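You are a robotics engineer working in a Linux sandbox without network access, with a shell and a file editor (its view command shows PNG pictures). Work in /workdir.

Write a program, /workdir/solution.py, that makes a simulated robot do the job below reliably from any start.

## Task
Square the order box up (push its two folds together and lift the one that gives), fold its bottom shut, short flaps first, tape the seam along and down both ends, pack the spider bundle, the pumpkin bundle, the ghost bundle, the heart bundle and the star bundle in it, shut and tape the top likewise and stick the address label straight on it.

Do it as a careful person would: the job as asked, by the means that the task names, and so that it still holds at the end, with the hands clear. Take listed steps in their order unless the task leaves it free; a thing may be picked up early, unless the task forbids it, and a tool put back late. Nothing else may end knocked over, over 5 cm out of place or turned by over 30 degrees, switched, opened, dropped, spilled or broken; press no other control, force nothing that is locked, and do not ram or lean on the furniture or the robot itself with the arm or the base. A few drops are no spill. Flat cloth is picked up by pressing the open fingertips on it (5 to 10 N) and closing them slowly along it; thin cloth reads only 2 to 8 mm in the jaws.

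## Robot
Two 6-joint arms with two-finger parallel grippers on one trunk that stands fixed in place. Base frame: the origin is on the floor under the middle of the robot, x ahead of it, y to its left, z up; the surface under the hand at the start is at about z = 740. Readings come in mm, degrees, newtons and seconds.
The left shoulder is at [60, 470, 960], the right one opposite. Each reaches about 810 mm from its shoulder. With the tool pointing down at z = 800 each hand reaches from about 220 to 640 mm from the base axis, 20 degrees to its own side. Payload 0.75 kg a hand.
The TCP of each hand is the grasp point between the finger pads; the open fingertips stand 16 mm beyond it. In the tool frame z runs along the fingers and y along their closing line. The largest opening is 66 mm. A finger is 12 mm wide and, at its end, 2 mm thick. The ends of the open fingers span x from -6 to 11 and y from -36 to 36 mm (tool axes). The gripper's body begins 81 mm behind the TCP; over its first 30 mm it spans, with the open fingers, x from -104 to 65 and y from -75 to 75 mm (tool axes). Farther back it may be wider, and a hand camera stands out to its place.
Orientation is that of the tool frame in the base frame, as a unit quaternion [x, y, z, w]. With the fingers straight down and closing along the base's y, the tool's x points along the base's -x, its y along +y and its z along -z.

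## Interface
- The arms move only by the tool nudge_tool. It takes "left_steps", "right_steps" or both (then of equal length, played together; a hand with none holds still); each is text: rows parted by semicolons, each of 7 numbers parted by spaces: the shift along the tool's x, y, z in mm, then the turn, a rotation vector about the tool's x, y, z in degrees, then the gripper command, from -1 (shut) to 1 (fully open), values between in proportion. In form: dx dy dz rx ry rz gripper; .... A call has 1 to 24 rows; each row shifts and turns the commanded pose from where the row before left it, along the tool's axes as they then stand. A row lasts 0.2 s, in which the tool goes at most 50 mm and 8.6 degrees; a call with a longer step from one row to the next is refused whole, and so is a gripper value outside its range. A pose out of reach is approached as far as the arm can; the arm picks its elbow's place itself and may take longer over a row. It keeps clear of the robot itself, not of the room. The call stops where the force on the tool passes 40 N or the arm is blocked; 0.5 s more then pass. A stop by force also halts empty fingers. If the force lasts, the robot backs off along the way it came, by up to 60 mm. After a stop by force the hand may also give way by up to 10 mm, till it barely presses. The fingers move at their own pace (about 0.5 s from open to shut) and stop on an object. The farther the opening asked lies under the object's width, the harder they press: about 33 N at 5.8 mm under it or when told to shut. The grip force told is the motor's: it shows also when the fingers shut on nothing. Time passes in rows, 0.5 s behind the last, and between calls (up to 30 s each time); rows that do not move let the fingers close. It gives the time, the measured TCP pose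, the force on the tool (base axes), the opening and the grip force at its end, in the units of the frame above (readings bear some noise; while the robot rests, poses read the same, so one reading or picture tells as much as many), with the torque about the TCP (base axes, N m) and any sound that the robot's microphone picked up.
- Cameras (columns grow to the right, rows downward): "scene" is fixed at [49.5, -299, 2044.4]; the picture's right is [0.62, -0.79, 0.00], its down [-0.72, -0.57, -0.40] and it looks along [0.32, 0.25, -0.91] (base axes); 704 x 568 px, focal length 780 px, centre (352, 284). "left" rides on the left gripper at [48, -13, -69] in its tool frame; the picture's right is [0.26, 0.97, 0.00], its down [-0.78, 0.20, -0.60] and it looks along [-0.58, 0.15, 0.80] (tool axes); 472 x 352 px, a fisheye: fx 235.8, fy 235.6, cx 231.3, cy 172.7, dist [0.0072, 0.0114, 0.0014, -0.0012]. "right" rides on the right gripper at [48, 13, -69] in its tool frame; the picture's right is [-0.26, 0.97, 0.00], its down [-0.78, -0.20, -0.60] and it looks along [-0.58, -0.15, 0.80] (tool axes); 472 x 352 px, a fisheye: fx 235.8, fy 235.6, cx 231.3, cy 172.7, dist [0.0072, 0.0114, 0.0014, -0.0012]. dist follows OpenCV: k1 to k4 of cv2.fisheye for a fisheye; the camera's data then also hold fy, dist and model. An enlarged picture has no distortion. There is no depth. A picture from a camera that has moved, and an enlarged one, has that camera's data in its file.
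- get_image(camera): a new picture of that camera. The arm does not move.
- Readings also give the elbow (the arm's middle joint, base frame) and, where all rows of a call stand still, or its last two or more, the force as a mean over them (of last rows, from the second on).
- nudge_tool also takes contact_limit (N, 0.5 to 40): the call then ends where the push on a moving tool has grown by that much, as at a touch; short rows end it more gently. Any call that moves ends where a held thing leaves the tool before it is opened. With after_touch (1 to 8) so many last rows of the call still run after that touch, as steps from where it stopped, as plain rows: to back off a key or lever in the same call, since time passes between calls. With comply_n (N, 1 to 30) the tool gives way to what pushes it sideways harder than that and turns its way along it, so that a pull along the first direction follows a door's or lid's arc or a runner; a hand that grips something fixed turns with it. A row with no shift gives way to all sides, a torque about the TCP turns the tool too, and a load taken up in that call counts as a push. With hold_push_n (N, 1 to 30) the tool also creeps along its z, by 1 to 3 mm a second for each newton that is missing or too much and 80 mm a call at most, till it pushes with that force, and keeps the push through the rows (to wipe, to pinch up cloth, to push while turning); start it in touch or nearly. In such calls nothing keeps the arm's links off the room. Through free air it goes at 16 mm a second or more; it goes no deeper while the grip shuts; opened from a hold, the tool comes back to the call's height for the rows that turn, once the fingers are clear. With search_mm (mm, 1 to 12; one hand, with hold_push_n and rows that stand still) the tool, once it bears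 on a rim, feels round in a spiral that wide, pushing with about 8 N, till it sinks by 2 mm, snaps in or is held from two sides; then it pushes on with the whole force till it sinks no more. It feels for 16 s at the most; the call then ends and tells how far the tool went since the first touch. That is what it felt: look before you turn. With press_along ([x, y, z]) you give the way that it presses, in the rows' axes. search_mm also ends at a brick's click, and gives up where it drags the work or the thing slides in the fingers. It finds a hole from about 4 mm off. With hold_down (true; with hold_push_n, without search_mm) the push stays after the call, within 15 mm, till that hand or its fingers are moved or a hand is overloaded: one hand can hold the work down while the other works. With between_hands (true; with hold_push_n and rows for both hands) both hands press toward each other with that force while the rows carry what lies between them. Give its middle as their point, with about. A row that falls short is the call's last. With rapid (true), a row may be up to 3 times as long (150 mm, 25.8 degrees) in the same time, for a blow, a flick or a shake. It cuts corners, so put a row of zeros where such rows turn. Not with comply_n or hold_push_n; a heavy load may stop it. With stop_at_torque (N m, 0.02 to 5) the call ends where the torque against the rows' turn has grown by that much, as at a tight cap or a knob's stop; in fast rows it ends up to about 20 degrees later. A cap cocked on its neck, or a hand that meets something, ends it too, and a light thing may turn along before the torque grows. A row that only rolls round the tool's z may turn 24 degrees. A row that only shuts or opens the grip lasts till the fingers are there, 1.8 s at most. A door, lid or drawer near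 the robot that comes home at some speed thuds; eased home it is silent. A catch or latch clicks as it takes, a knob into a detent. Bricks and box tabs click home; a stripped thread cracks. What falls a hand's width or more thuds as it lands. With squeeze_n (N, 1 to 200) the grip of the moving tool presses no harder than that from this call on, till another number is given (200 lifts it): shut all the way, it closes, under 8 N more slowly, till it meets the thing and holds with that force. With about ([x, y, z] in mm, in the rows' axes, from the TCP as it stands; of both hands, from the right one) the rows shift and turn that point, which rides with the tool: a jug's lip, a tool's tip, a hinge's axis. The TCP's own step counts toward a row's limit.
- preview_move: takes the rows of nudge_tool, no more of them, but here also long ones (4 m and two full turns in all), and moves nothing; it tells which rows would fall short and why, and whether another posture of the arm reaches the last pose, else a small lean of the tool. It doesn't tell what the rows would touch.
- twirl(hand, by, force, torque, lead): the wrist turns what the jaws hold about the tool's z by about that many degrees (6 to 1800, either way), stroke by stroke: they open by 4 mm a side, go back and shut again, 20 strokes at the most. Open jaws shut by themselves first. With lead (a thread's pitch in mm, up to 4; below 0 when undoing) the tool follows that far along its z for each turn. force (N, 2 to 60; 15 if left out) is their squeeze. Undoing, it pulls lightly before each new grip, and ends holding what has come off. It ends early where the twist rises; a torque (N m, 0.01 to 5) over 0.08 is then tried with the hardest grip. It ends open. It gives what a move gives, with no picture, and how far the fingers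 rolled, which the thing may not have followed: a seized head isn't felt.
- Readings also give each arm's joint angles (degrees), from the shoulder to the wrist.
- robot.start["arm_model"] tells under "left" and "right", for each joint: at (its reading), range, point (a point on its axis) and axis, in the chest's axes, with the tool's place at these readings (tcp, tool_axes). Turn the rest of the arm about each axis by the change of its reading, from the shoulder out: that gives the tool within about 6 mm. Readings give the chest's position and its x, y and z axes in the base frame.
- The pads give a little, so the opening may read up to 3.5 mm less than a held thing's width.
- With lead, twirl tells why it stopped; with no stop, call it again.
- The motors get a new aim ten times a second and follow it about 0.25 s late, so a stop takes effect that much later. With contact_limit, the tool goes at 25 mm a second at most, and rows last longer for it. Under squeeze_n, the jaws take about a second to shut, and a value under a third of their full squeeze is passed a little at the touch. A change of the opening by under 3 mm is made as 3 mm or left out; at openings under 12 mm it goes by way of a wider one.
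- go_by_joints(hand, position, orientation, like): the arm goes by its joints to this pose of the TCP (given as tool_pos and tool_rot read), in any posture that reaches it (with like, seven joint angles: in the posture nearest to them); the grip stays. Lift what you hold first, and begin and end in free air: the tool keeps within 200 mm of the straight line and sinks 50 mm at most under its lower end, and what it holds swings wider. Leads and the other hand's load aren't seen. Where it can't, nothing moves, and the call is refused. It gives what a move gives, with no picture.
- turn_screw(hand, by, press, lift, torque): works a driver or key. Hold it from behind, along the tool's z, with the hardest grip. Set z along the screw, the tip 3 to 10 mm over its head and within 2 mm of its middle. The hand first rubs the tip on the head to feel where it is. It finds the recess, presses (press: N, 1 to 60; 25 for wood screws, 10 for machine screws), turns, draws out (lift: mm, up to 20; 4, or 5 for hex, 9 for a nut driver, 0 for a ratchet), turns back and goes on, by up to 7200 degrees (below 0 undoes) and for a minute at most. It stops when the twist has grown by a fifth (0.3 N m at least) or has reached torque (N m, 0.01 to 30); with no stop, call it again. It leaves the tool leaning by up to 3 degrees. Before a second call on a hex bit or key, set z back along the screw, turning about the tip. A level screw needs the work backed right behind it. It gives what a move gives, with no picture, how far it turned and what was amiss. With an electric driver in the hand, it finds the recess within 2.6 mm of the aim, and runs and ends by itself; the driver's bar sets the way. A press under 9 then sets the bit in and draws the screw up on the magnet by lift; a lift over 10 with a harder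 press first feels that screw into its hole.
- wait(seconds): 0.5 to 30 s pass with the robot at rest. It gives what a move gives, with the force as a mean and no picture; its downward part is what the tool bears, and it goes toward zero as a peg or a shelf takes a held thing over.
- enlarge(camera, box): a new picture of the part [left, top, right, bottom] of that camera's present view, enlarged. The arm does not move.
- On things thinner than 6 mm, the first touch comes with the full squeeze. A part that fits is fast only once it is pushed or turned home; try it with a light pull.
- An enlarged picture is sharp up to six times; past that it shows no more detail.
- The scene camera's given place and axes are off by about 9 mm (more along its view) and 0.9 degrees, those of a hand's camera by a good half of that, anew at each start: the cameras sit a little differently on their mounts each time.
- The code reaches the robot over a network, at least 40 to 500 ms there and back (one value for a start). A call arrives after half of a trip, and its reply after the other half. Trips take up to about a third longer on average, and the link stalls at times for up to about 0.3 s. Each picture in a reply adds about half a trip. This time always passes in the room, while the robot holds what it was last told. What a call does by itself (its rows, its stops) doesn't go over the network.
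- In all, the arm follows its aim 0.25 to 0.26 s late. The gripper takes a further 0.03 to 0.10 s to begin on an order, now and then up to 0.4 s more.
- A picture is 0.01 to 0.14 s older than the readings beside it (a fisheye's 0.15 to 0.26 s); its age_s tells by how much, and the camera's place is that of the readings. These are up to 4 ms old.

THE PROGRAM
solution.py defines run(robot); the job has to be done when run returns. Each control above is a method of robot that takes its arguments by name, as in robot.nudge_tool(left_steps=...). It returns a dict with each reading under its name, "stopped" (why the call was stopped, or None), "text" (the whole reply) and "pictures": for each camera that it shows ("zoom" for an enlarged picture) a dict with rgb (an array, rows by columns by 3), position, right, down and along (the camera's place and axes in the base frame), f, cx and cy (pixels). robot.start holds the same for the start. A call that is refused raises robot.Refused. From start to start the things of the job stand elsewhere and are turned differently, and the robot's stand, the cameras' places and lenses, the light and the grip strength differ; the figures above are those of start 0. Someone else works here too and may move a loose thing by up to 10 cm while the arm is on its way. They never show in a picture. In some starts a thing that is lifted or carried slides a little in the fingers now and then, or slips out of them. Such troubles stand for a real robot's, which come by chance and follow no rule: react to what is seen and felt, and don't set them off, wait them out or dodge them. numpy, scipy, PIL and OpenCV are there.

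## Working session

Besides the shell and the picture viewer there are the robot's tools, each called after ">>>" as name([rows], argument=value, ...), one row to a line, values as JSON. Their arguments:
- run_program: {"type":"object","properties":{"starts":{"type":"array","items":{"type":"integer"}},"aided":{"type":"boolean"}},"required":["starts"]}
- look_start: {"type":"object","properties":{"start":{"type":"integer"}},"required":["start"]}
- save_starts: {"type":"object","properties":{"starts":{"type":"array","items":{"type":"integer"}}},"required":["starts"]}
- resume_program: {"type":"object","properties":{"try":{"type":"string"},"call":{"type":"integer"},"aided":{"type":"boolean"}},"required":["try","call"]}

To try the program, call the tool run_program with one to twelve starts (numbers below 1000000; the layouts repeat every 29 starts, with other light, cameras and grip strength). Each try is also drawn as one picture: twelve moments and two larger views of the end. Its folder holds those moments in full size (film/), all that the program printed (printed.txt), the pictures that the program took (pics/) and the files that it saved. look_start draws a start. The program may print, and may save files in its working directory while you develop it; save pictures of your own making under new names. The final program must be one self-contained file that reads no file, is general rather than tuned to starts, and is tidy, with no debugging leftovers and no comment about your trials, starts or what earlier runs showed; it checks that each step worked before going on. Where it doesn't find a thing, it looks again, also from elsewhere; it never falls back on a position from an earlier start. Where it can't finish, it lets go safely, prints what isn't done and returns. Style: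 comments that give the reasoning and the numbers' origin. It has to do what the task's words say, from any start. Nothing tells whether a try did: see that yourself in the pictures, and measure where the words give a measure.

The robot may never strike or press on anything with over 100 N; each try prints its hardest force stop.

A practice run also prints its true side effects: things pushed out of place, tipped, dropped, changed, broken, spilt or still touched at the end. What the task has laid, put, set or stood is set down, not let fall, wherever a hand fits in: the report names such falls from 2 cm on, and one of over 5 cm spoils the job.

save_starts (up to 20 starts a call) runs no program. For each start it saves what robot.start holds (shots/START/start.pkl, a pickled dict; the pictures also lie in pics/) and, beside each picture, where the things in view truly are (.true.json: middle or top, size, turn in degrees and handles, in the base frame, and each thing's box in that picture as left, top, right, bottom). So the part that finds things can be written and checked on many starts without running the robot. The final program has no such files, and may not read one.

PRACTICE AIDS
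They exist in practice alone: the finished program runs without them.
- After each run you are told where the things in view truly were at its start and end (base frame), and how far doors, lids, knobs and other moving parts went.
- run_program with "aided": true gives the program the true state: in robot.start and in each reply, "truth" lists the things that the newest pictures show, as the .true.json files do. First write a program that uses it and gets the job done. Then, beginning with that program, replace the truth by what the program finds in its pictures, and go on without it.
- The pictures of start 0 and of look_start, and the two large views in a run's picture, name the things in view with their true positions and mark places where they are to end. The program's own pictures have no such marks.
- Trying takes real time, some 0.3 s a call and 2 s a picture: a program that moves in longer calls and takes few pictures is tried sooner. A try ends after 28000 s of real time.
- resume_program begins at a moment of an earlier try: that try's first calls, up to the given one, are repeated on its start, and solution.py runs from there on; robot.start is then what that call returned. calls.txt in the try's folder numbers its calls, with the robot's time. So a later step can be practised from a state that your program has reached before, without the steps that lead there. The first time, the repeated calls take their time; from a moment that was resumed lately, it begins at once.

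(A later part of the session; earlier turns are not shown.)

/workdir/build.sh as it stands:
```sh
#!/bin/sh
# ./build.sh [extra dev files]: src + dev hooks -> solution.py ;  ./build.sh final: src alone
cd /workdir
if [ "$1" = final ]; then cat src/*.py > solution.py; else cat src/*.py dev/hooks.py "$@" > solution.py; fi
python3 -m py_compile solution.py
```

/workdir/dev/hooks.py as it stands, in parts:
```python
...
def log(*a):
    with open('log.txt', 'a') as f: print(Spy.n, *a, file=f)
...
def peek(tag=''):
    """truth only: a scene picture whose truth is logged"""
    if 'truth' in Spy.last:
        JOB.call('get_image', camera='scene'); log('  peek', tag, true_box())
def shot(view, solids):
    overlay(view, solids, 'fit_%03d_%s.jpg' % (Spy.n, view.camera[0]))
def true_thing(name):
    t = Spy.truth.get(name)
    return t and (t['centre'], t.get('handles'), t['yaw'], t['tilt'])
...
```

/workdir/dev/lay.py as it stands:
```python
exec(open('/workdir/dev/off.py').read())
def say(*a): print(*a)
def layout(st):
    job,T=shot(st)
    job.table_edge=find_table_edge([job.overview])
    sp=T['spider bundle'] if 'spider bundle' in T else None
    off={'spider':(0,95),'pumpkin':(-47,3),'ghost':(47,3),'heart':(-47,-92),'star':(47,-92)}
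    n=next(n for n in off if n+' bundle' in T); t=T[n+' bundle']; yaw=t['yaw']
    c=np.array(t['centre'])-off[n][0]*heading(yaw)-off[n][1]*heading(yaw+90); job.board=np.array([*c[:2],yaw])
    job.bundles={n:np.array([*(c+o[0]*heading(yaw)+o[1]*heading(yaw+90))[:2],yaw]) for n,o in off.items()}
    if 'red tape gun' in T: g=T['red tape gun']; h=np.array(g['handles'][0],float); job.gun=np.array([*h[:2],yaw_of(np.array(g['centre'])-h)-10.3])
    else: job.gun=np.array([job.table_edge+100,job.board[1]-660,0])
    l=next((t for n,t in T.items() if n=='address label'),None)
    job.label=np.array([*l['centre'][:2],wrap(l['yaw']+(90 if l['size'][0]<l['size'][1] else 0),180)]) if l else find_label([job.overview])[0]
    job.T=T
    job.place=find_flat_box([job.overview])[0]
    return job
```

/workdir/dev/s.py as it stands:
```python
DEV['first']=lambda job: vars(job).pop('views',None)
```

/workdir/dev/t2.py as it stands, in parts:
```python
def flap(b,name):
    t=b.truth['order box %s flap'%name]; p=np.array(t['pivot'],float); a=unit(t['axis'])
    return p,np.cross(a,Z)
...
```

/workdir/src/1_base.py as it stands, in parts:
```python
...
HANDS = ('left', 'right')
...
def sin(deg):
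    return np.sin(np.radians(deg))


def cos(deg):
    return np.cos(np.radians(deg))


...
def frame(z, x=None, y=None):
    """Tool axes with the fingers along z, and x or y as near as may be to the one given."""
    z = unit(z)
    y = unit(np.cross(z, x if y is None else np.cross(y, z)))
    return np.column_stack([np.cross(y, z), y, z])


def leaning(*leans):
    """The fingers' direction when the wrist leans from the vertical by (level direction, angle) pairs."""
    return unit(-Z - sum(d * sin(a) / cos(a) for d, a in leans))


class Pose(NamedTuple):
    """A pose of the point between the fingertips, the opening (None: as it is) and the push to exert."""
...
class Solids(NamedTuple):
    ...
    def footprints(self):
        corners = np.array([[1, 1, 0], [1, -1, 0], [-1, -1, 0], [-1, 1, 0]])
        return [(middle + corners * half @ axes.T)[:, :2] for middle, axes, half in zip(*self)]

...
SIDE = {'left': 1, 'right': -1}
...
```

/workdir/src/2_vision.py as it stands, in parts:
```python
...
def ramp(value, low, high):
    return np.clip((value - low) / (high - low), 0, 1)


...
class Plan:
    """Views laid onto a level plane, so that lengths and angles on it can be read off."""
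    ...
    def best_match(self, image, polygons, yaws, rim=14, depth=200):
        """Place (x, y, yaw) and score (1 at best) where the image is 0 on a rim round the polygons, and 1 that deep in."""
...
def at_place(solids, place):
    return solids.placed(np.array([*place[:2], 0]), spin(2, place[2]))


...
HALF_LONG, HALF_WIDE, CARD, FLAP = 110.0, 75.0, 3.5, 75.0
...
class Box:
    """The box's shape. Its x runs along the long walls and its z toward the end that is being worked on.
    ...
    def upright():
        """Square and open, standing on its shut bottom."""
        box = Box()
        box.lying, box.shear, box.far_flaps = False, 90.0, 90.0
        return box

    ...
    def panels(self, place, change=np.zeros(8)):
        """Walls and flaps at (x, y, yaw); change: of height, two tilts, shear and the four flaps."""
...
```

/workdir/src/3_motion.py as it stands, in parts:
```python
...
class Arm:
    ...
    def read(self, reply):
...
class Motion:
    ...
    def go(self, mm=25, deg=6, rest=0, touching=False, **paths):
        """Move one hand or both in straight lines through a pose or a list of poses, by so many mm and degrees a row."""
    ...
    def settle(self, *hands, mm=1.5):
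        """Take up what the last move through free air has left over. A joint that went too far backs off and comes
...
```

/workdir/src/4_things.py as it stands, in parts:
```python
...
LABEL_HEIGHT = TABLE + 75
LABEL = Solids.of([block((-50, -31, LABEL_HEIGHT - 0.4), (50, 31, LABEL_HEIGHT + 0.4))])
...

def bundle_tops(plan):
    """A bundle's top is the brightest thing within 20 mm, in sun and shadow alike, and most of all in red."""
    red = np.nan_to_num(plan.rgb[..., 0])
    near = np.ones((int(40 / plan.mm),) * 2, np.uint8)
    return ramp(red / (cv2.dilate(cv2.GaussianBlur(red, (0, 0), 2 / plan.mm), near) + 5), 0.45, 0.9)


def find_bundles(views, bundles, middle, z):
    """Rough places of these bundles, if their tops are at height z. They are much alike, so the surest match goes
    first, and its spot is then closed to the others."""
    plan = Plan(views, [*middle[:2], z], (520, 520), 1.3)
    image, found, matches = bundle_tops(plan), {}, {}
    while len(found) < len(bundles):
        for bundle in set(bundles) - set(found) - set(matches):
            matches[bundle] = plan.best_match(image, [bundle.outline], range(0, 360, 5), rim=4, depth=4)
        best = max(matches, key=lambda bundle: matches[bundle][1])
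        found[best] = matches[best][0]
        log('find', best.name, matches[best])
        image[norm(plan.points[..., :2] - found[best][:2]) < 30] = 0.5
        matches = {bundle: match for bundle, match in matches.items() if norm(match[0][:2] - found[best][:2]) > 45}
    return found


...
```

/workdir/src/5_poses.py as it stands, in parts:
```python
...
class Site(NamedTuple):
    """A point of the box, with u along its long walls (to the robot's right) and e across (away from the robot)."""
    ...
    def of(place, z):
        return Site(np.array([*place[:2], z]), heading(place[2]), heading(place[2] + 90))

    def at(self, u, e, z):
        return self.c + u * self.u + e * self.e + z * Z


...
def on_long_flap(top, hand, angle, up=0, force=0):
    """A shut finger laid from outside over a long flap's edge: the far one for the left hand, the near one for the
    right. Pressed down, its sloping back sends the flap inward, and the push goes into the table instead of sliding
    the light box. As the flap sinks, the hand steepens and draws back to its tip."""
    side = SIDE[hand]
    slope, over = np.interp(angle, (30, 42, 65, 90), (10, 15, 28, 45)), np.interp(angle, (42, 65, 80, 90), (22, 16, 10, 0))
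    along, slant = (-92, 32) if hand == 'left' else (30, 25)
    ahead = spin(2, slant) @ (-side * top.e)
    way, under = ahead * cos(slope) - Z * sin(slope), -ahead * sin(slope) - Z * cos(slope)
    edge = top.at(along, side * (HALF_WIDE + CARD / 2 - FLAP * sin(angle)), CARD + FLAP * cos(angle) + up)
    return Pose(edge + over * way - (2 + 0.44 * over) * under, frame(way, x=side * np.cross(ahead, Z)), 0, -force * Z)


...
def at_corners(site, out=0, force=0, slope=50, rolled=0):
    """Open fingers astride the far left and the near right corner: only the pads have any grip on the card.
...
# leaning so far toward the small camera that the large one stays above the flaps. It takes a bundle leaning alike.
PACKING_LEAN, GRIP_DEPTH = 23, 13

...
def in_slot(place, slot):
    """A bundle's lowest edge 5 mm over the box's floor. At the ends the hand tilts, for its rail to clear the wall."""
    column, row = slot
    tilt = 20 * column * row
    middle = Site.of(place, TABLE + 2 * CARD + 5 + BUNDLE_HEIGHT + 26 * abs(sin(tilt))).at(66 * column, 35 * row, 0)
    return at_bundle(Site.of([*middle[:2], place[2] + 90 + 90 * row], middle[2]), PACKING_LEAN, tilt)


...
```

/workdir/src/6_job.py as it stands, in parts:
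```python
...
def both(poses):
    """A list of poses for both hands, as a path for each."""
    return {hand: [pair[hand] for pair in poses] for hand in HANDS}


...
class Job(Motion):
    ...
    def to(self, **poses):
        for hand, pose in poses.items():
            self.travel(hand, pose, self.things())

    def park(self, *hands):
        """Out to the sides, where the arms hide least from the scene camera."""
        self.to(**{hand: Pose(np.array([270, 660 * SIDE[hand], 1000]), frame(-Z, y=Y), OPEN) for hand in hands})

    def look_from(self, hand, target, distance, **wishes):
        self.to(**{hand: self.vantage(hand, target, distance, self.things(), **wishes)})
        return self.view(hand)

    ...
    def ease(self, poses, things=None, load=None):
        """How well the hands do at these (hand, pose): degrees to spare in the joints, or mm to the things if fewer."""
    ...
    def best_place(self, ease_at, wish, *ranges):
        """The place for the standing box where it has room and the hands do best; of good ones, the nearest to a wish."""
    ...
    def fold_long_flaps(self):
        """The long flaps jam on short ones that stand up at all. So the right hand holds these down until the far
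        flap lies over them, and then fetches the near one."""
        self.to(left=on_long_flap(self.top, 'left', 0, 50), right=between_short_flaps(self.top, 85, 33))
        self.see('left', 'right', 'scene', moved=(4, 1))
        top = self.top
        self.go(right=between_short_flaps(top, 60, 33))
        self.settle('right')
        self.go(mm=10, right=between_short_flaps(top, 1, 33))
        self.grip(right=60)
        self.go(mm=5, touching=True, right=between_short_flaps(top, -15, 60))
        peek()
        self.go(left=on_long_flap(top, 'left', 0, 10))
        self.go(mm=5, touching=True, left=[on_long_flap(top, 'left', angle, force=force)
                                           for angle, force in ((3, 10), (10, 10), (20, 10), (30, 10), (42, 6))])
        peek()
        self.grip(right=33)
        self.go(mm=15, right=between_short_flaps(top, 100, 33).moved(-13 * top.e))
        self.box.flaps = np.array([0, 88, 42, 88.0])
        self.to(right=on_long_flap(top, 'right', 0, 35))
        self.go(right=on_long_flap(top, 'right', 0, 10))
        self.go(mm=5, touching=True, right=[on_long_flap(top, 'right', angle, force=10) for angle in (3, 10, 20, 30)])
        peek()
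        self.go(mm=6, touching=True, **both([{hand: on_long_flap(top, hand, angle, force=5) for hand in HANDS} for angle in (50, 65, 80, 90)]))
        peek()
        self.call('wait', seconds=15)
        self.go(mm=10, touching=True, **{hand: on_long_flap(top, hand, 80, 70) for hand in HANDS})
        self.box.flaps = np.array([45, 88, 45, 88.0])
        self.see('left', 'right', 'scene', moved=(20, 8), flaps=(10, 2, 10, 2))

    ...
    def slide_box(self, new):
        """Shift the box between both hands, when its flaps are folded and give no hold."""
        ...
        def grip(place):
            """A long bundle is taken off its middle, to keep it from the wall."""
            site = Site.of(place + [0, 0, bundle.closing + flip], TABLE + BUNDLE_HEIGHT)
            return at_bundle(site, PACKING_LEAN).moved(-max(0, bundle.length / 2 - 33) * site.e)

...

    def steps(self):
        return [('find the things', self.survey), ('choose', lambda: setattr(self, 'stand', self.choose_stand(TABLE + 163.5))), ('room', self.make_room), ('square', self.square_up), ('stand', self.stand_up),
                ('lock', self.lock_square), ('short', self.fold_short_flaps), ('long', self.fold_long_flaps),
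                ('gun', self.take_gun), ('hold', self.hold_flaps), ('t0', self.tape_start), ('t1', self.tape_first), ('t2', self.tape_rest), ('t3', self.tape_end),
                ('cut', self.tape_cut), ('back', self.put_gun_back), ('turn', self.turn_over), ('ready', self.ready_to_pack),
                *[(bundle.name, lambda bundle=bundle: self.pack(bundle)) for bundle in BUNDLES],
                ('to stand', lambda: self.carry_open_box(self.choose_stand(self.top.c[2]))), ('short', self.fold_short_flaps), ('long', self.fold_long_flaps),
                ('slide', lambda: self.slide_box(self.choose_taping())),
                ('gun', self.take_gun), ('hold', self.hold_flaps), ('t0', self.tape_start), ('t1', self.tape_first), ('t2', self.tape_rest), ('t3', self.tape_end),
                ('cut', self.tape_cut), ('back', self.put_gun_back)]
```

View /workdir/runs/069_start12/film.png

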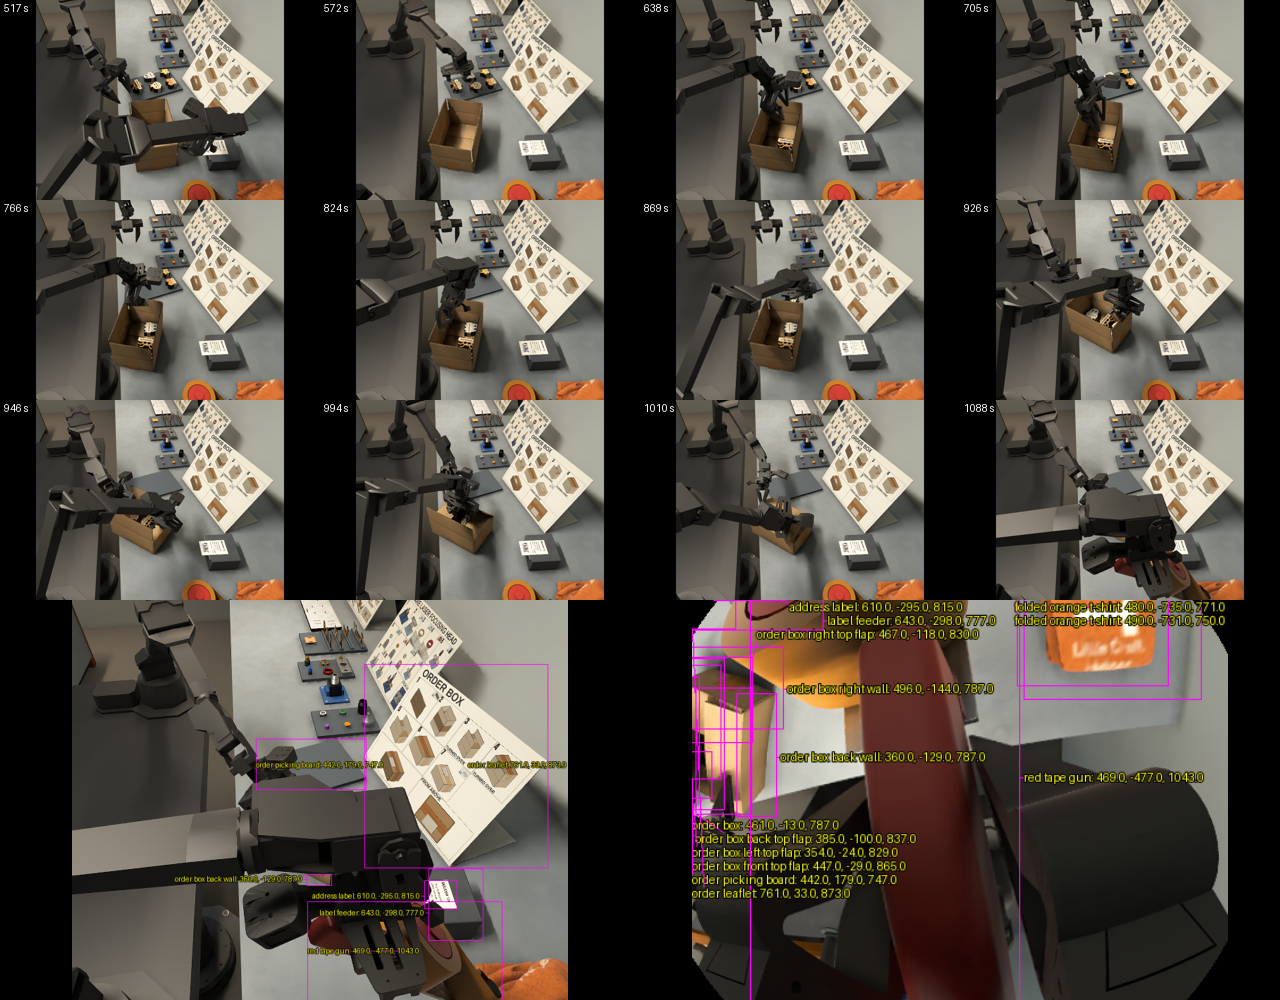

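```bash
cd /workdir; ./lg 055 400 'to/travel\|settle' 250 | sed -n '/7 long/,/8 gun/p' | tail -12; grep -h "gun \[" runs/0[56]*/log.txt | tail -5 | cut -c1-150; ls runs/069_start12/pics | awk -F_ '$1>640' | grep png | tr '\n' ' '
```

```text
151 fold_long_flaps l [292 -38 968] err [-0.6 -0.3 -0.4] F [-3 4 9] w 0 q [51 21 110 111 46 -43]
152 peek front [306. -151. 861.] yaw -35.0 tilt 90 bb=42 b=91 lb=95 l=89 rb=94 r=89
153 fold_long_flaps/grip r [354 -87 886] err [-1.3 -0.9 -2.4] F [-1 -1 1] w 33 q [53 28 80 1 71 -4]
154 fold_long_flaps r [349 -97 999] err [1.5 -0.1 -4.5] F [-1 0 -3] w 33 q [53 23 67 0 90 -4]
156 fold_long_flaps r [339 -146 1000] err [1.9 -1. 0.1] F [0 1 3] w 0 q [26 0 138 113 58 -52]
157 fold_long_flaps r [361 -117 980] err [1.4 -2. 0.6] F [-2 -2 16] w 0 q [30 8 132 117 56 -57]
158 peek front [318. -150. 861.] yaw -31.0 tilt 90 bb=45 b=91 fb=28 lb=86 l=89 rb=87 r=89
159 fold_long_flaps l [275 -36 908] err [-4.1 -1.4 -0.5] F [0 -3 5] w 0 q [57 22 100 54 33 12] | r [374 -104 910] err [-2.7 2.3 1.9] F [-1 2 7] w 0 q [37 11 116 63 33 -3]
160 peek front [303. -142. 861.] yaw -40.0 tilt 90 bb=85 b=88 fb=90 lb=90 l=92 rb=90 r=92
162 fold_long_flaps l [277 -45 985] err [-2.6 -0.5 -4. ] F [-1 -1 -2] w 0 q [56 16 97 54 37 15] | r [376 -97 985] err [-2.3 -0.3 -4.1] F [-1 1 -3] w 0 q [36 5 112 61 39 4]
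165 fit l+r+s ok 153 0.93 s9 [350.4 -82.8 -39.6] shear 92 [45. 88. 45. 88.] | true front [301. -144. 861.] yaw -39.0 tilt 90 bb=50 b=88 fb=53 lb=88 l=92 rb=88 r=92
166 ===== 8 gun
272 gun [ 377.3 -491.     5.2] ([473.0, -464.0, 770.0], [[382.0, -490.0, 771.0]], 5.0, 1)
275 gun [ 377.3 -491.     5.2] ([473.0, -465.0, 769.0], [[381.0, -491.0, 769.0]], 5.0, 0)
274 gun [ 377.3 -491.     5.2] ([476.0, -465.0, 776.0], [[384.0, -491.0, 776.0]], 5.0, 4)
277 gun [ 377.3 -491.     5.2] ([473.0, -464.0, 769.0], [[381.0, -489.0, 769.0]], 5.0, 0)
596 gun [ 381.7 -490.4    5.3] ([473.0, -464.0, 769.0], [[381.0, -489.0, 769.0]], 5.0, 0)
641_zoom.png 647_left.png 648_right.png 649_zoom.png 653_right.png 665_left.png 666_zoom.png 668_left.png 669_zoom.png 
```

```bash
cd /workdir; ./lg 069 400 '^$' 400 | awk '($1>=509 && $1<=516) || ($1>=467 && $1<=474)' | cut -c1-330
```

```text
467 stow/settle r [283 -241 938] err [-0. -0.3 -0.9] F [2 0 1] w 51 q [39 16 96 10 97 -120]
468 pack/stow r [284 -240 852] err [0.4 0.4 3.1] F [1 2 1] w 51 q [40 23 102 10 83 -123]
469 stow/settle r [284 -242 847] err [0.9 -0.9 -1.9] F [0 -1 0] w 51 q [39 24 103 11 82 -123]
470 stow/settle r [284 -240 850] err [0.3 0.7 1. ] F [0 0 1] w 51 q [40 23 102 10 82 -122]
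471 stow/set_down r [282 -241 795] err [-0.9 0. 0.9] F [1 1 1] w 51 q [40 30 104 11 74 -124]
472 stow/set_down r [282 -239 782] err [-1.2 1.9 3.5] F [0 -1 8] w 51 q [40 32 104 11 72 -125]
473 set_down/grip r [282 -239 783] err [-1.5 2. 3.7] F [-1 -1 0] w 66 q [40 32 104 11 72 -125]
474 stow/set_down r [284 -240 969] err [0.6 0.2 0. ] F [0 0 -3] w 66 q [39 14 92 11 102 -119]
509 pack/stow r [328 -116 853] err [-0.4 0.1 3.7] F [0 1 2] w 50 q [39 22 103 38 55 -149]
510 stow/settle r [329 -116 847] err [0.7 0.3 -1.6] F [1 1 1] w 50 q [39 23 103 38 55 -149]
511 stow/settle r [327 -117 847] err [-1.2 -0.5 -2.2] F [1 0 1] w 50 q [39 23 104 38 55 -149]
512 stow/settle r [328 -117 848] err [-0.1 -0.4 -0.8] F [-1 0 1] w 50 q [39 23 103 38 55 -149]
513 stow/set_down r [333 -110 808] err [4.7 6.6 14.2] F [-1 0 13] w 50 q [39 28 104 42 49 -157]
514 stow/set_down r [337 -104 806] err [8.8 12. 26.9] F [-3 -1 22] w 50 q [39 29 104 44 47 -160]
515 !! right hand out of reach, approached as far as the arm can: row 1 (row 1: the arm can't take that pose from this posture; short by 0.0 mm and 6.0 degrees)
515 set_down/grip r [337 -104 806] err [9. 12. 27.2] F [0 0 0] w 66 q [39 29 104 44 47 -160]
516 stow/set_down r [316 -130 971] err [0. 0. 0.] F [0 0 -2] w 66 q [38 7 102 34 66 -143]
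```

```bash
cd /workdir; python3 - <<'E'
import cv2
a=cv2.imread('runs/068_start12/pics/'+sorted(f for f in __import__('os').listdir('runs/068_start12/pics') if f.endswith('left.png'))[-1])
b=cv2.imread('runs/069_start12/pics/641_zoom.png')
import numpy as np
c=cv2.imread('runs/067_start12/pics/366_zoom.png')
cv2.imwrite('v/a.png',np.hstack([cv2.resize(b,(704,568)),cv2.resize(a,(762,568))]))
E
```

```text
(no output)
```

View /workdir/v/a.png

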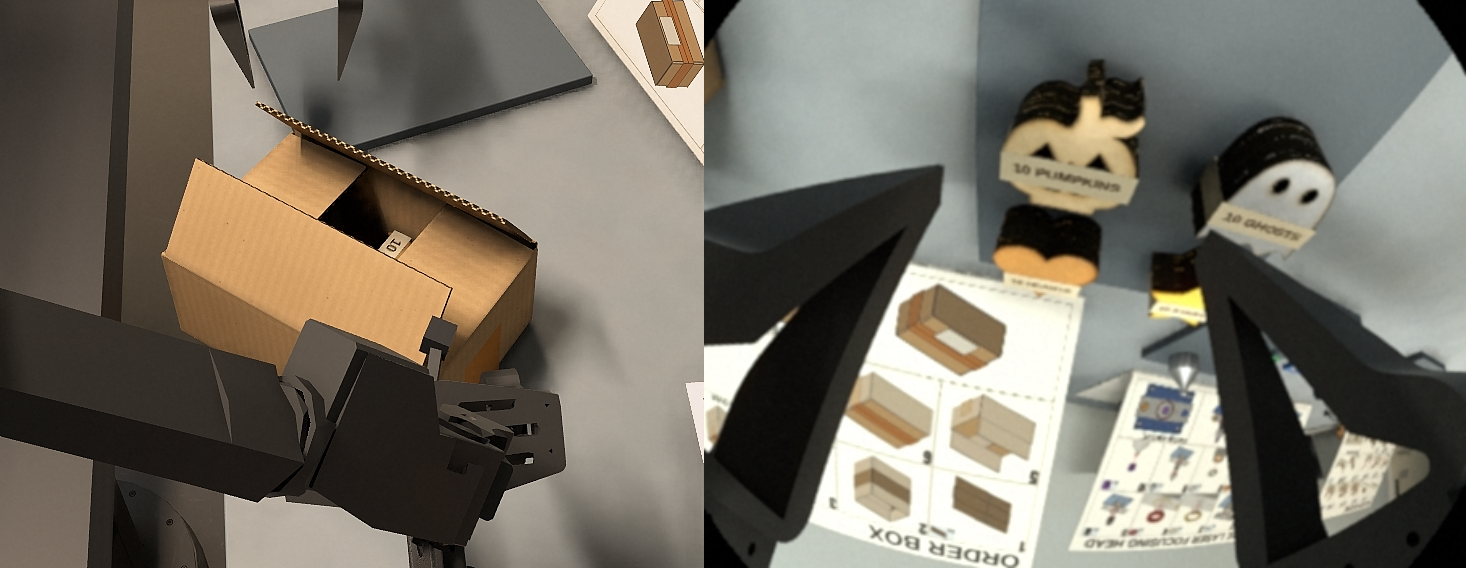

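```bash
cd /workdir; python3 - <<'E'
s=open('src/5_poses.py').read()
s=s.replace('''    the light box. As the flap sinks, the hand steepens and draws back to its tip."""
    side = SIDE[hand]
    slope, over = np.interp(angle, (30, 42, 65, 90), (10, 15, 28, 45)), np.interp(angle, (42, 65, 80, 90), (22, 16, 10, 0))
''','''    the light box. As the flap sinks, the hand steepens and draws back until its tip is on the flap's face: across the
    seam it would be caught by the other flap."""
    side = SIDE[hand]
    slope, over = np.interp(angle, (30, 42, 65, 90), (10, 15, 28, 45)), np.interp(angle, (42, 62), (22, 0))
    radius = np.interp(angle, (62, 80), (FLAP, FLAP - 14))
''')
s=s.replace("side * (HALF_WIDE + CARD / 2 - FLAP * sin(angle)), CARD + FLAP * cos(angle) + up)","side * (HALF_WIDE + CARD / 2 - radius * sin(angle)), CARD + radius * cos(angle) + up)")
s=s.replace("PACKING_LEAN, GRIP_DEPTH = 23, 13","PACKING_LEAN, GRIP_DEPTH = 24, 13").replace("tilt = 20 * column * row","tilt = 21 * column * row").replace(".at(66 * column, 35 * row, 0)",".at(62 * column, 35 * row, 0)")
s=s.rstrip('\n')+'''


def pinching(label, u, up, slope=25, gap=0):
    """Fingers over and under a label, u from its middle along its length. The slope lifts the rail off what is below."""
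    return Pose(label.at(u, 0, up), frame(label.u * cos(slope) - Z * sin(slope), y=Z), gap)


def label_site(top):
    """As the leaflet shows it: along the seam and beside it. The right hand brings it from the right."""
    return Site(top.at(0, 37, 1.5 * CARD), -top.u, -top.e)


def on_label(label, u, e, up=0, force=0):
    """The shut left fingers, leaning so far that only their slick side rubs on the label."""
    return Pose(label.at(u, e, 2 + up), frame(leaning((label.u, 35)), y=label.u), 0, -force * Z)


'''
open('src/5_poses.py','w').write(s)

s=open('src/4_things.py').read()
s=s.replace('''def bundle_tops(plan):
    """A bundle's top is the brightest thing within 20 mm, in sun and shadow alike, and most of all in red."""
    red = np.nan_to_num(plan.rgb[..., 0])
    near = np.ones((int(40 / plan.mm),) * 2, np.uint8)
    return ramp(red / (cv2.dilate(cv2.GaussianBlur(red, (0, 0), 2 / plan.mm), near) + 5), 0.45, 0.9)
''','''def brightest(plan, channel):
    """Where a colour channel is the brightest within 20 mm, which holds in sun and shadow alike."""
    value = np.nan_to_num(plan.rgb[..., channel])
    near = np.ones((int(40 / plan.mm),) * 2, np.uint8)
    return ramp(value / (cv2.dilate(cv2.GaussianBlur(value, (0, 0), 2 / plan.mm), near) + 5), 0.45, 0.9)


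def refine_label(view, near, z):
    """Its place from a rough one; None if it is not there. In blue it stands out from card and tape, too."""
    plan = Plan([view], [*near[:2], z], (190, 190), 0.7)
    place, score = plan.best_match(brightest(plan, 2), LABEL.footprints(), near[2] + np.arange(-15, 15.1, 0.75), rim=4, depth=3)
    log('label', place, '%.2f' % score)
    return place if score > 0.2 else None
''').replace("bundle_tops(plan)","brightest(plan, 0)").replace("if their tops are at height z. They are much alike, so the surest match goes\n    first,","if their tops, bright in red, are at height z. They are much alike, so the surest\n    match goes first,")
open('src/4_things.py','w').write(s)

s=open('src/6_job.py').read()
s=s.replace("on_long_flap(top, hand, angle, force=5) for hand in HANDS} for angle in (50, 65, 80, 90)]","on_long_flap(top, hand, angle, force=6) for hand in HANDS} for angle in (45, 54, 62, 71, 80, 90)]")
s=s.replace("""        self.go(mm=10, touching=True, **{hand: on_long_flap(top, hand, 80, 70) for hand in HANDS})""","""        self.go(mm=10, touching=True, **both([{hand: on_long_flap(top, hand, angle, up) for hand in HANDS} for angle, up in ((70, 3), (62, 45))]))""")
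a=s.index('    def steps(self):')
s=s[:a]+'''    # ------------------------------------------------------------ the label

    def choose_labelling(self):
        def ease_at(place, near):
            top = Site.of(place, self.top.c[2])
            label = label_site(top)
            poses = [('right', pinching(label, *point)) for point in ((-36, 3), (-20, 70), (-75, 15))]
            poses += [('left', on_label(label, u, e)) for u in (-50, 50) for e in (-22, 22)]
            poses += at_corners(top._replace(c=top.at(0, 0, -35)), out=20).items()
            fetching = [('right', pinching(Site.of(self.label, LABEL_HEIGHT), u, 0, gap=30)) for u in (-36, -65)]
            return min(self.ease(poses, near), self.ease(fetching, self.box.panels(place)))

        return self.best_place(ease_at, self.place, range(325, 436, 10), range(-180, -29, 10), range(-70, -20, 7))

    def take_label(self):
        view = self.look_from('right', np.array([*self.label[:2], LABEL_HEIGHT]), 210, steep=60)
        self.label = refine_label(view, self.label, LABEL_HEIGHT)
        shot(view, at_place(LABEL, self.label)); log('label', self.label, true_thing('address label'))
        label = Site.of(self.label, LABEL_HEIGHT)
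        self.to(right=pinching(label, -70, 60, gap=30))
        self.go(mm=15, right=pinching(label, -65, 0, gap=30))
        self.settle('right')
        self.view('right')
        self.go(mm=8, right=pinching(label, -36, 0, gap=30))
        self.grip(right=0)
        self.view('right'); peek(); log('label', true_thing('address label'))
        for u, up in ((-32, 25), (-25, 55), (-25, 110)):
            self.go(mm=6, touching=True, right=pinching(label, u, up))
            self.view('scene', label.c); log('label', true_thing('address label'))
        self.view('right')

    def lay_label(self):
        label = label_site(self.top)
        self.to(right=pinching(label, -10, 110), left=on_label(label, 110, 0, 60))
        self.view('scene', label.c); self.view('left'); log('label', true_thing('address label'))
        for u, up in ((-14, 60), (-24, 40), (-32, 20), (-36, 3)):
            self.go(mm=6, touching=True, right=pinching(label, u, up))
            self.view('left'); log('label', true_thing('address label'))
        self.go(left=on_label(label, 15, 0, 15))
        self.go(mm=5, touching=True, left=[on_label(label, 15, 0), on_label(label, 15, 0, 0, 6)])
        self.go(rest=3, touching=True, right=pinching(label, -36, 9, gap=12))
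        self.go(mm=6, touching=True, right=[pinching(label, u, up, gap=12) for u, up in ((-60, 9), (-80, 20))])
        self.view('scene', label.c); self.view('right'); log('label', true_thing('address label'))
        self.go(right=pinching(label, -120, 90, gap=12))
        self.go(mm=8, touching=True, left=[on_label(label, -50, 0, 0, 6), on_label(label, -50, 0, 15)])
        self.park('right')
        self.view('scene', label.c); log('label', true_thing('address label'))

'''+s[a:]
s=s.replace("""('cut', self.tape_cut), ('back', self.put_gun_back)]""","""('cut', self.tape_cut), ('back', self.put_gun_back),
                ('slide', lambda: self.slide_box(self.choose_labelling())), ('label', self.take_label), ('lay', self.lay_label)]""")
open('src/6_job.py','w').write(s)
E
cat > dev/b6.py <<'E'
exec(open('/workdir/dev/lay.py').read())
def say(*a): print(*a[2:],end=' | ')
for st in range(29):
    job=layout(st); t=time.time(); print('%2d'%st,job.label.round(),end=' ')
    job.box=Box.upright(); job.box.flaps[:]=90; job.place=np.array([405,-100,-35]); job.choose_labelling()
    if st%2: print('%.0fs'%(time.time()-t))
E
python3 dev/b6.py | sed 's/\. / /g; s/\.\]/]/g; s/room /r/g; s/ease /e/g'
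```

```text
 0 [ 652 -268    0] [385 -90 -56] r41 e15 |  1 [ 665 -248  -13] [405 -60 -63] r18 e16 | 1s
 2 [ 649 -312    4] [385 -90 -56] r34 e15 |  3 [ 624 -300   -3] [385 -90 -56] r37 e15 | 0s
 4 [ 647 -310   30] [385 -90 -56] r28 e15 |  5 [ 570 -317   34] [385 -90 -56] r53 e15 | 1s
 6 [ 608 -302    3] [385 -90 -56] r26 e15 |  7 [ 623 -391    1] [ 335 -120  -42] r12 e11 | 1s
 8 [ 639 -380    2] [ 325 -130  -35] r6 e10 |  9 [ 632 -390    0] [ 335 -140  -63] r7 e6 | 1s
10 [ 601 -364   -1] [ 365 -100  -49] r22 e15 | 11 [ 571 -184   -6] [325 -30 -56] r16 e3 | 4s
12 [ 610 -295   -6] [ 365 -100  -56] r16 e15 | 13 [ 655 -239  -13] [395 -60 -63] r15 e15 | 1s
14 [ 665 -283    0] [405 -70 -63] r17 e14 | 15 [ 639 -268    3] [385 -90 -56] r34 e15 | 1s
16 [ 629 -278   -1] [385 -90 -56] r18 e15 | 17 [ 628 -270   -3] [ 365 -100  -49] r25 e15 | 1s
18 [ 590 -318    2] [385 -90 -56] r58 e15 | 19 [ 654 -234  -23] [395 -30 -63] r34 e13 | 3s
20 [ 579 -416   22] [ 325 -130  -35] r6 e10 | 21 [ 652 -331    1] [385 -90 -56] r40 e15 | 0s
22 [ 614 -194  -19] [325 -30 -42] r4 e8 | 23 [ 612 -294   -6] [385 -90 -56] r38 e15 | 0s
24 [ 590 -340   12] [ 395 -100  -49] r12 e-1 | 25 [ 569 -200  -10] [325 -30 -63] r22 e7 | 3s
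26 [ 629 -368   13] [ 365 -120  -42] r9 e2 | 27 [ 703 -240  -14] [405 -60 -63] r17 e16 | 1s
28 [ 619 -249   -6] [375 -80 -56] r29 e15 | 
```

```bash
cd /workdir; echo "" > dev/s.py; ./build.sh dev/s.py
```

```text
(no output)
```

>>> resume_program(try="069_start12", call=550, aided=true)

```text
start 12: the program ran to its end; ended at 980 s after 5 calls; force stops 0; side effects: order carton back is still touched; picture: runs/070_start12/film.png
truly, at the start (base frame, mm): order box middle [480.0, -113.0, 742.0], turned -96.0 degrees; spider bundle middle [350.0, 157.0, 769.0], turned 104.0 degrees; order box inside top [440.0, -109.0, 818.0], turned -96.0 degrees; pumpkin bundle middle [450.0, 133.0, 769.0], turned 104.0 degrees; ghost bundle middle [428.0, 224.0, 769.0], turned 104.0 degrees; heart bundle middle [543.0, 155.0, 769.0], turned 104.0 degrees; star bundle middle [520.0, 246.0, 769.0], turned 104.0 degrees; address label middle [610.0, -295.0, 815.0], turned -96.0 degrees; order picking board middle [442.0, 179.0, 747.0], turned 104.0 degrees; order box left bottom flap middle [404.0, -70.0, 748.0], turned to 0.0 degrees (shut 90.0, open 0.0); order box front bottom flap middle [396.0, -105.0, 742.0], turned to 0.0 degrees (shut 90.0, open 0.0); order box left wall middle [483.0, -78.0, 748.0], turned to 2.0 degrees (shut 90.0, open 0.0); order box back bottom flap middle [381.0, -254.0, 751.0], turned to 0.0 degrees (shut 90.0, open 0.0); order box right bottom flap middle [382.0, -289.0, 744.0], turned to -0.0 degrees (shut 90.0, open 0.0); order box back wall middle [465.0, -262.0, 751.0], turned to 178.0 degrees (shut 90.0, open 0.0); order box left top flap middle [563.0, -86.0, 748.0], turned to 0.0 degrees (shut 90.0, open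 0.0)
truly, at the end (base frame, mm): order box middle [363.0, -3.0, 787.0], turned -44.0 degrees; spider bundle middle [334.0, -36.0, 759.0], turned -132.0 degrees; order box inside top [310.0, -58.0, 748.0], turned -44.0 degrees; pumpkin bundle middle [383.0, -72.0, 762.0], turned -43.0 degrees; ghost bundle middle [283.0, 19.0, 762.0], turned -34.0 degrees; heart bundle middle [606.0, -163.0, 755.0], turned 68.0 degrees; star bundle middle [217.0, -29.0, 762.0], turned 74.0 degrees; address label middle [610.0, -295.0, 815.0], turned -96.0 degrees; order box right top flap middle [390.0, -134.0, 867.0], turned to 0.1 degrees (shut 90.0, open 0.0); order box front top flap middle [363.0, -3.0, 871.0], turned to -0.1 degrees (shut 90.0, open 0.0); order box back top flap middle [254.0, -112.0, 871.0], turned to -1.4 degrees (shut 90.0, open 0.0); order box right wall middle [390.0, -134.0, 787.0], turned to 91.3 degrees (shut 90.0, open 0.0); order box left top flap middle [239.0, 9.0, 864.0], turned to 25.2 degrees (shut 90.0, open 0.0); order box back wall middle [254.0, -111.0, 787.0], turned to 88.7 degrees (shut 90.0, open 0.0); order box right bottom flap middle [363.0, -107.0, 745.0], turned to 89.7 degrees (shut 90.0, open 0.0); order box front bottom flap middle [337.0, -30.0, 742.0], turned to 90.1 degrees (shut 90.0, open 0.0)
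truly, parts that move: order box left bottom flap turns from 90 (shut) to 0 (open) degrees: 0 at the start, 0 to 89.8 on the way, 89.8 at the end; order box front bottom flap turns from 90 (shut) to 0 (open) degrees: 0 at the start, 0 to 90.1 on the way, 90.1 at the end; order box left wall turns from 90 (shut) to 0 (open) degrees: 2 at the start, 2 to 91.3 on the way, 91.3 at the end; order box back bottom flap turns from 90 (shut) to 0 (open) degrees: 0 at the start, 0 to 90 on the way, 90 at the end; order box right bottom flap turns from 90 (shut) to 0 (open) degrees: -0 at the start, -0 to 89.8 on the way, 89.7 at the end; order box back wall turns from 90 (shut) to 0 (open) degrees: 178 at the start, 88.7 to 178 on the way, 88.7 at the end; order box left top flap turns from 90 (shut) to 0 (open) degrees: 0 at the start, -4.5 to 30.2 on the way, 25.2 at the end; order box right top flap turns from 90 (shut) to 0 (open) degrees: 0 at the start, -19.7 to 6.7 on the way, 0.1 at the end
mismatch [-8.9 -7.4 18.7] 972.8
550 resumed /workdir/runs/069_start12/state_550_972.5.pkl
555 FAILED long Trouble('the box does not look as it should') [('run', 2030), ('fold_long_flaps', 1577), ('see', 1277)]
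```

```bash
cd /workdir; paste runs/069_start12/calls.txt runs/070_start12/calls.txt | awk '{d=$6-$2; if ((d-p)>0.15||(p-d)>0.15) print $0, d; p=d}' | head -20; sed -n '1,3p;300,310p' runs/070_start12/calls.txt | tr '\n' ';'
```

```text
442 771.5 s nudge_tool	442 772.0 s nudge_tool 0.5
450 783.9 s nudge_tool	450 784.5 s nudge_tool 0.6
469 815.0 s nudge_tool	469 815.8 s nudge_tool 0.8
473 821.0 s nudge_tool	473 822.4 s nudge_tool 1.4
491 858.0 s nudge_tool	491 859.7 s nudge_tool 1.7
498 872.0 s nudge_tool	498 873.5 s nudge_tool 1.5
515 896.7 s nudge_tool	515 898.1 s nudge_tool 1.4
525 918.7 s nudge_tool	525 919.9 s nudge_tool 1.2
529 928.5 s nudge_tool	529 928.8 s nudge_tool 0.3
556 981.5 s nudge_tool	 -981.5
557 982.9 s nudge_tool	 -982.9
558 984.3 s nudge_tool	 -984.3
559 986.1 s nudge_tool	 -986.1
560 987.5 s nudge_tool	 -987.5
561 988.9 s nudge_tool	 -988.9
563 990.0 s nudge_tool	 -990
564 993.6 s nudge_tool	 -993.6
566 995.6 s nudge_tool	 -995.6
567 997.8 s nudge_tool	 -997.8
568 1001.8 s nudge_tool	 -1001.8
1 5.2 s nudge_tool;2 10.6 s nudge_tool;3 11.4 s nudge_tool;300 511.5 s get_image;301 512.7 s nudge_tool;302 516.1 s nudge_tool;303 516.2 s get_image;304 516.3 s get_image;305 516.5 s enlarge;306 518.2 s wait;307 526.6 s nudge_tool;308 532.0 s nudge_tool;309 533.2 s nudge_tool;310 533.3 s get_image;
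```

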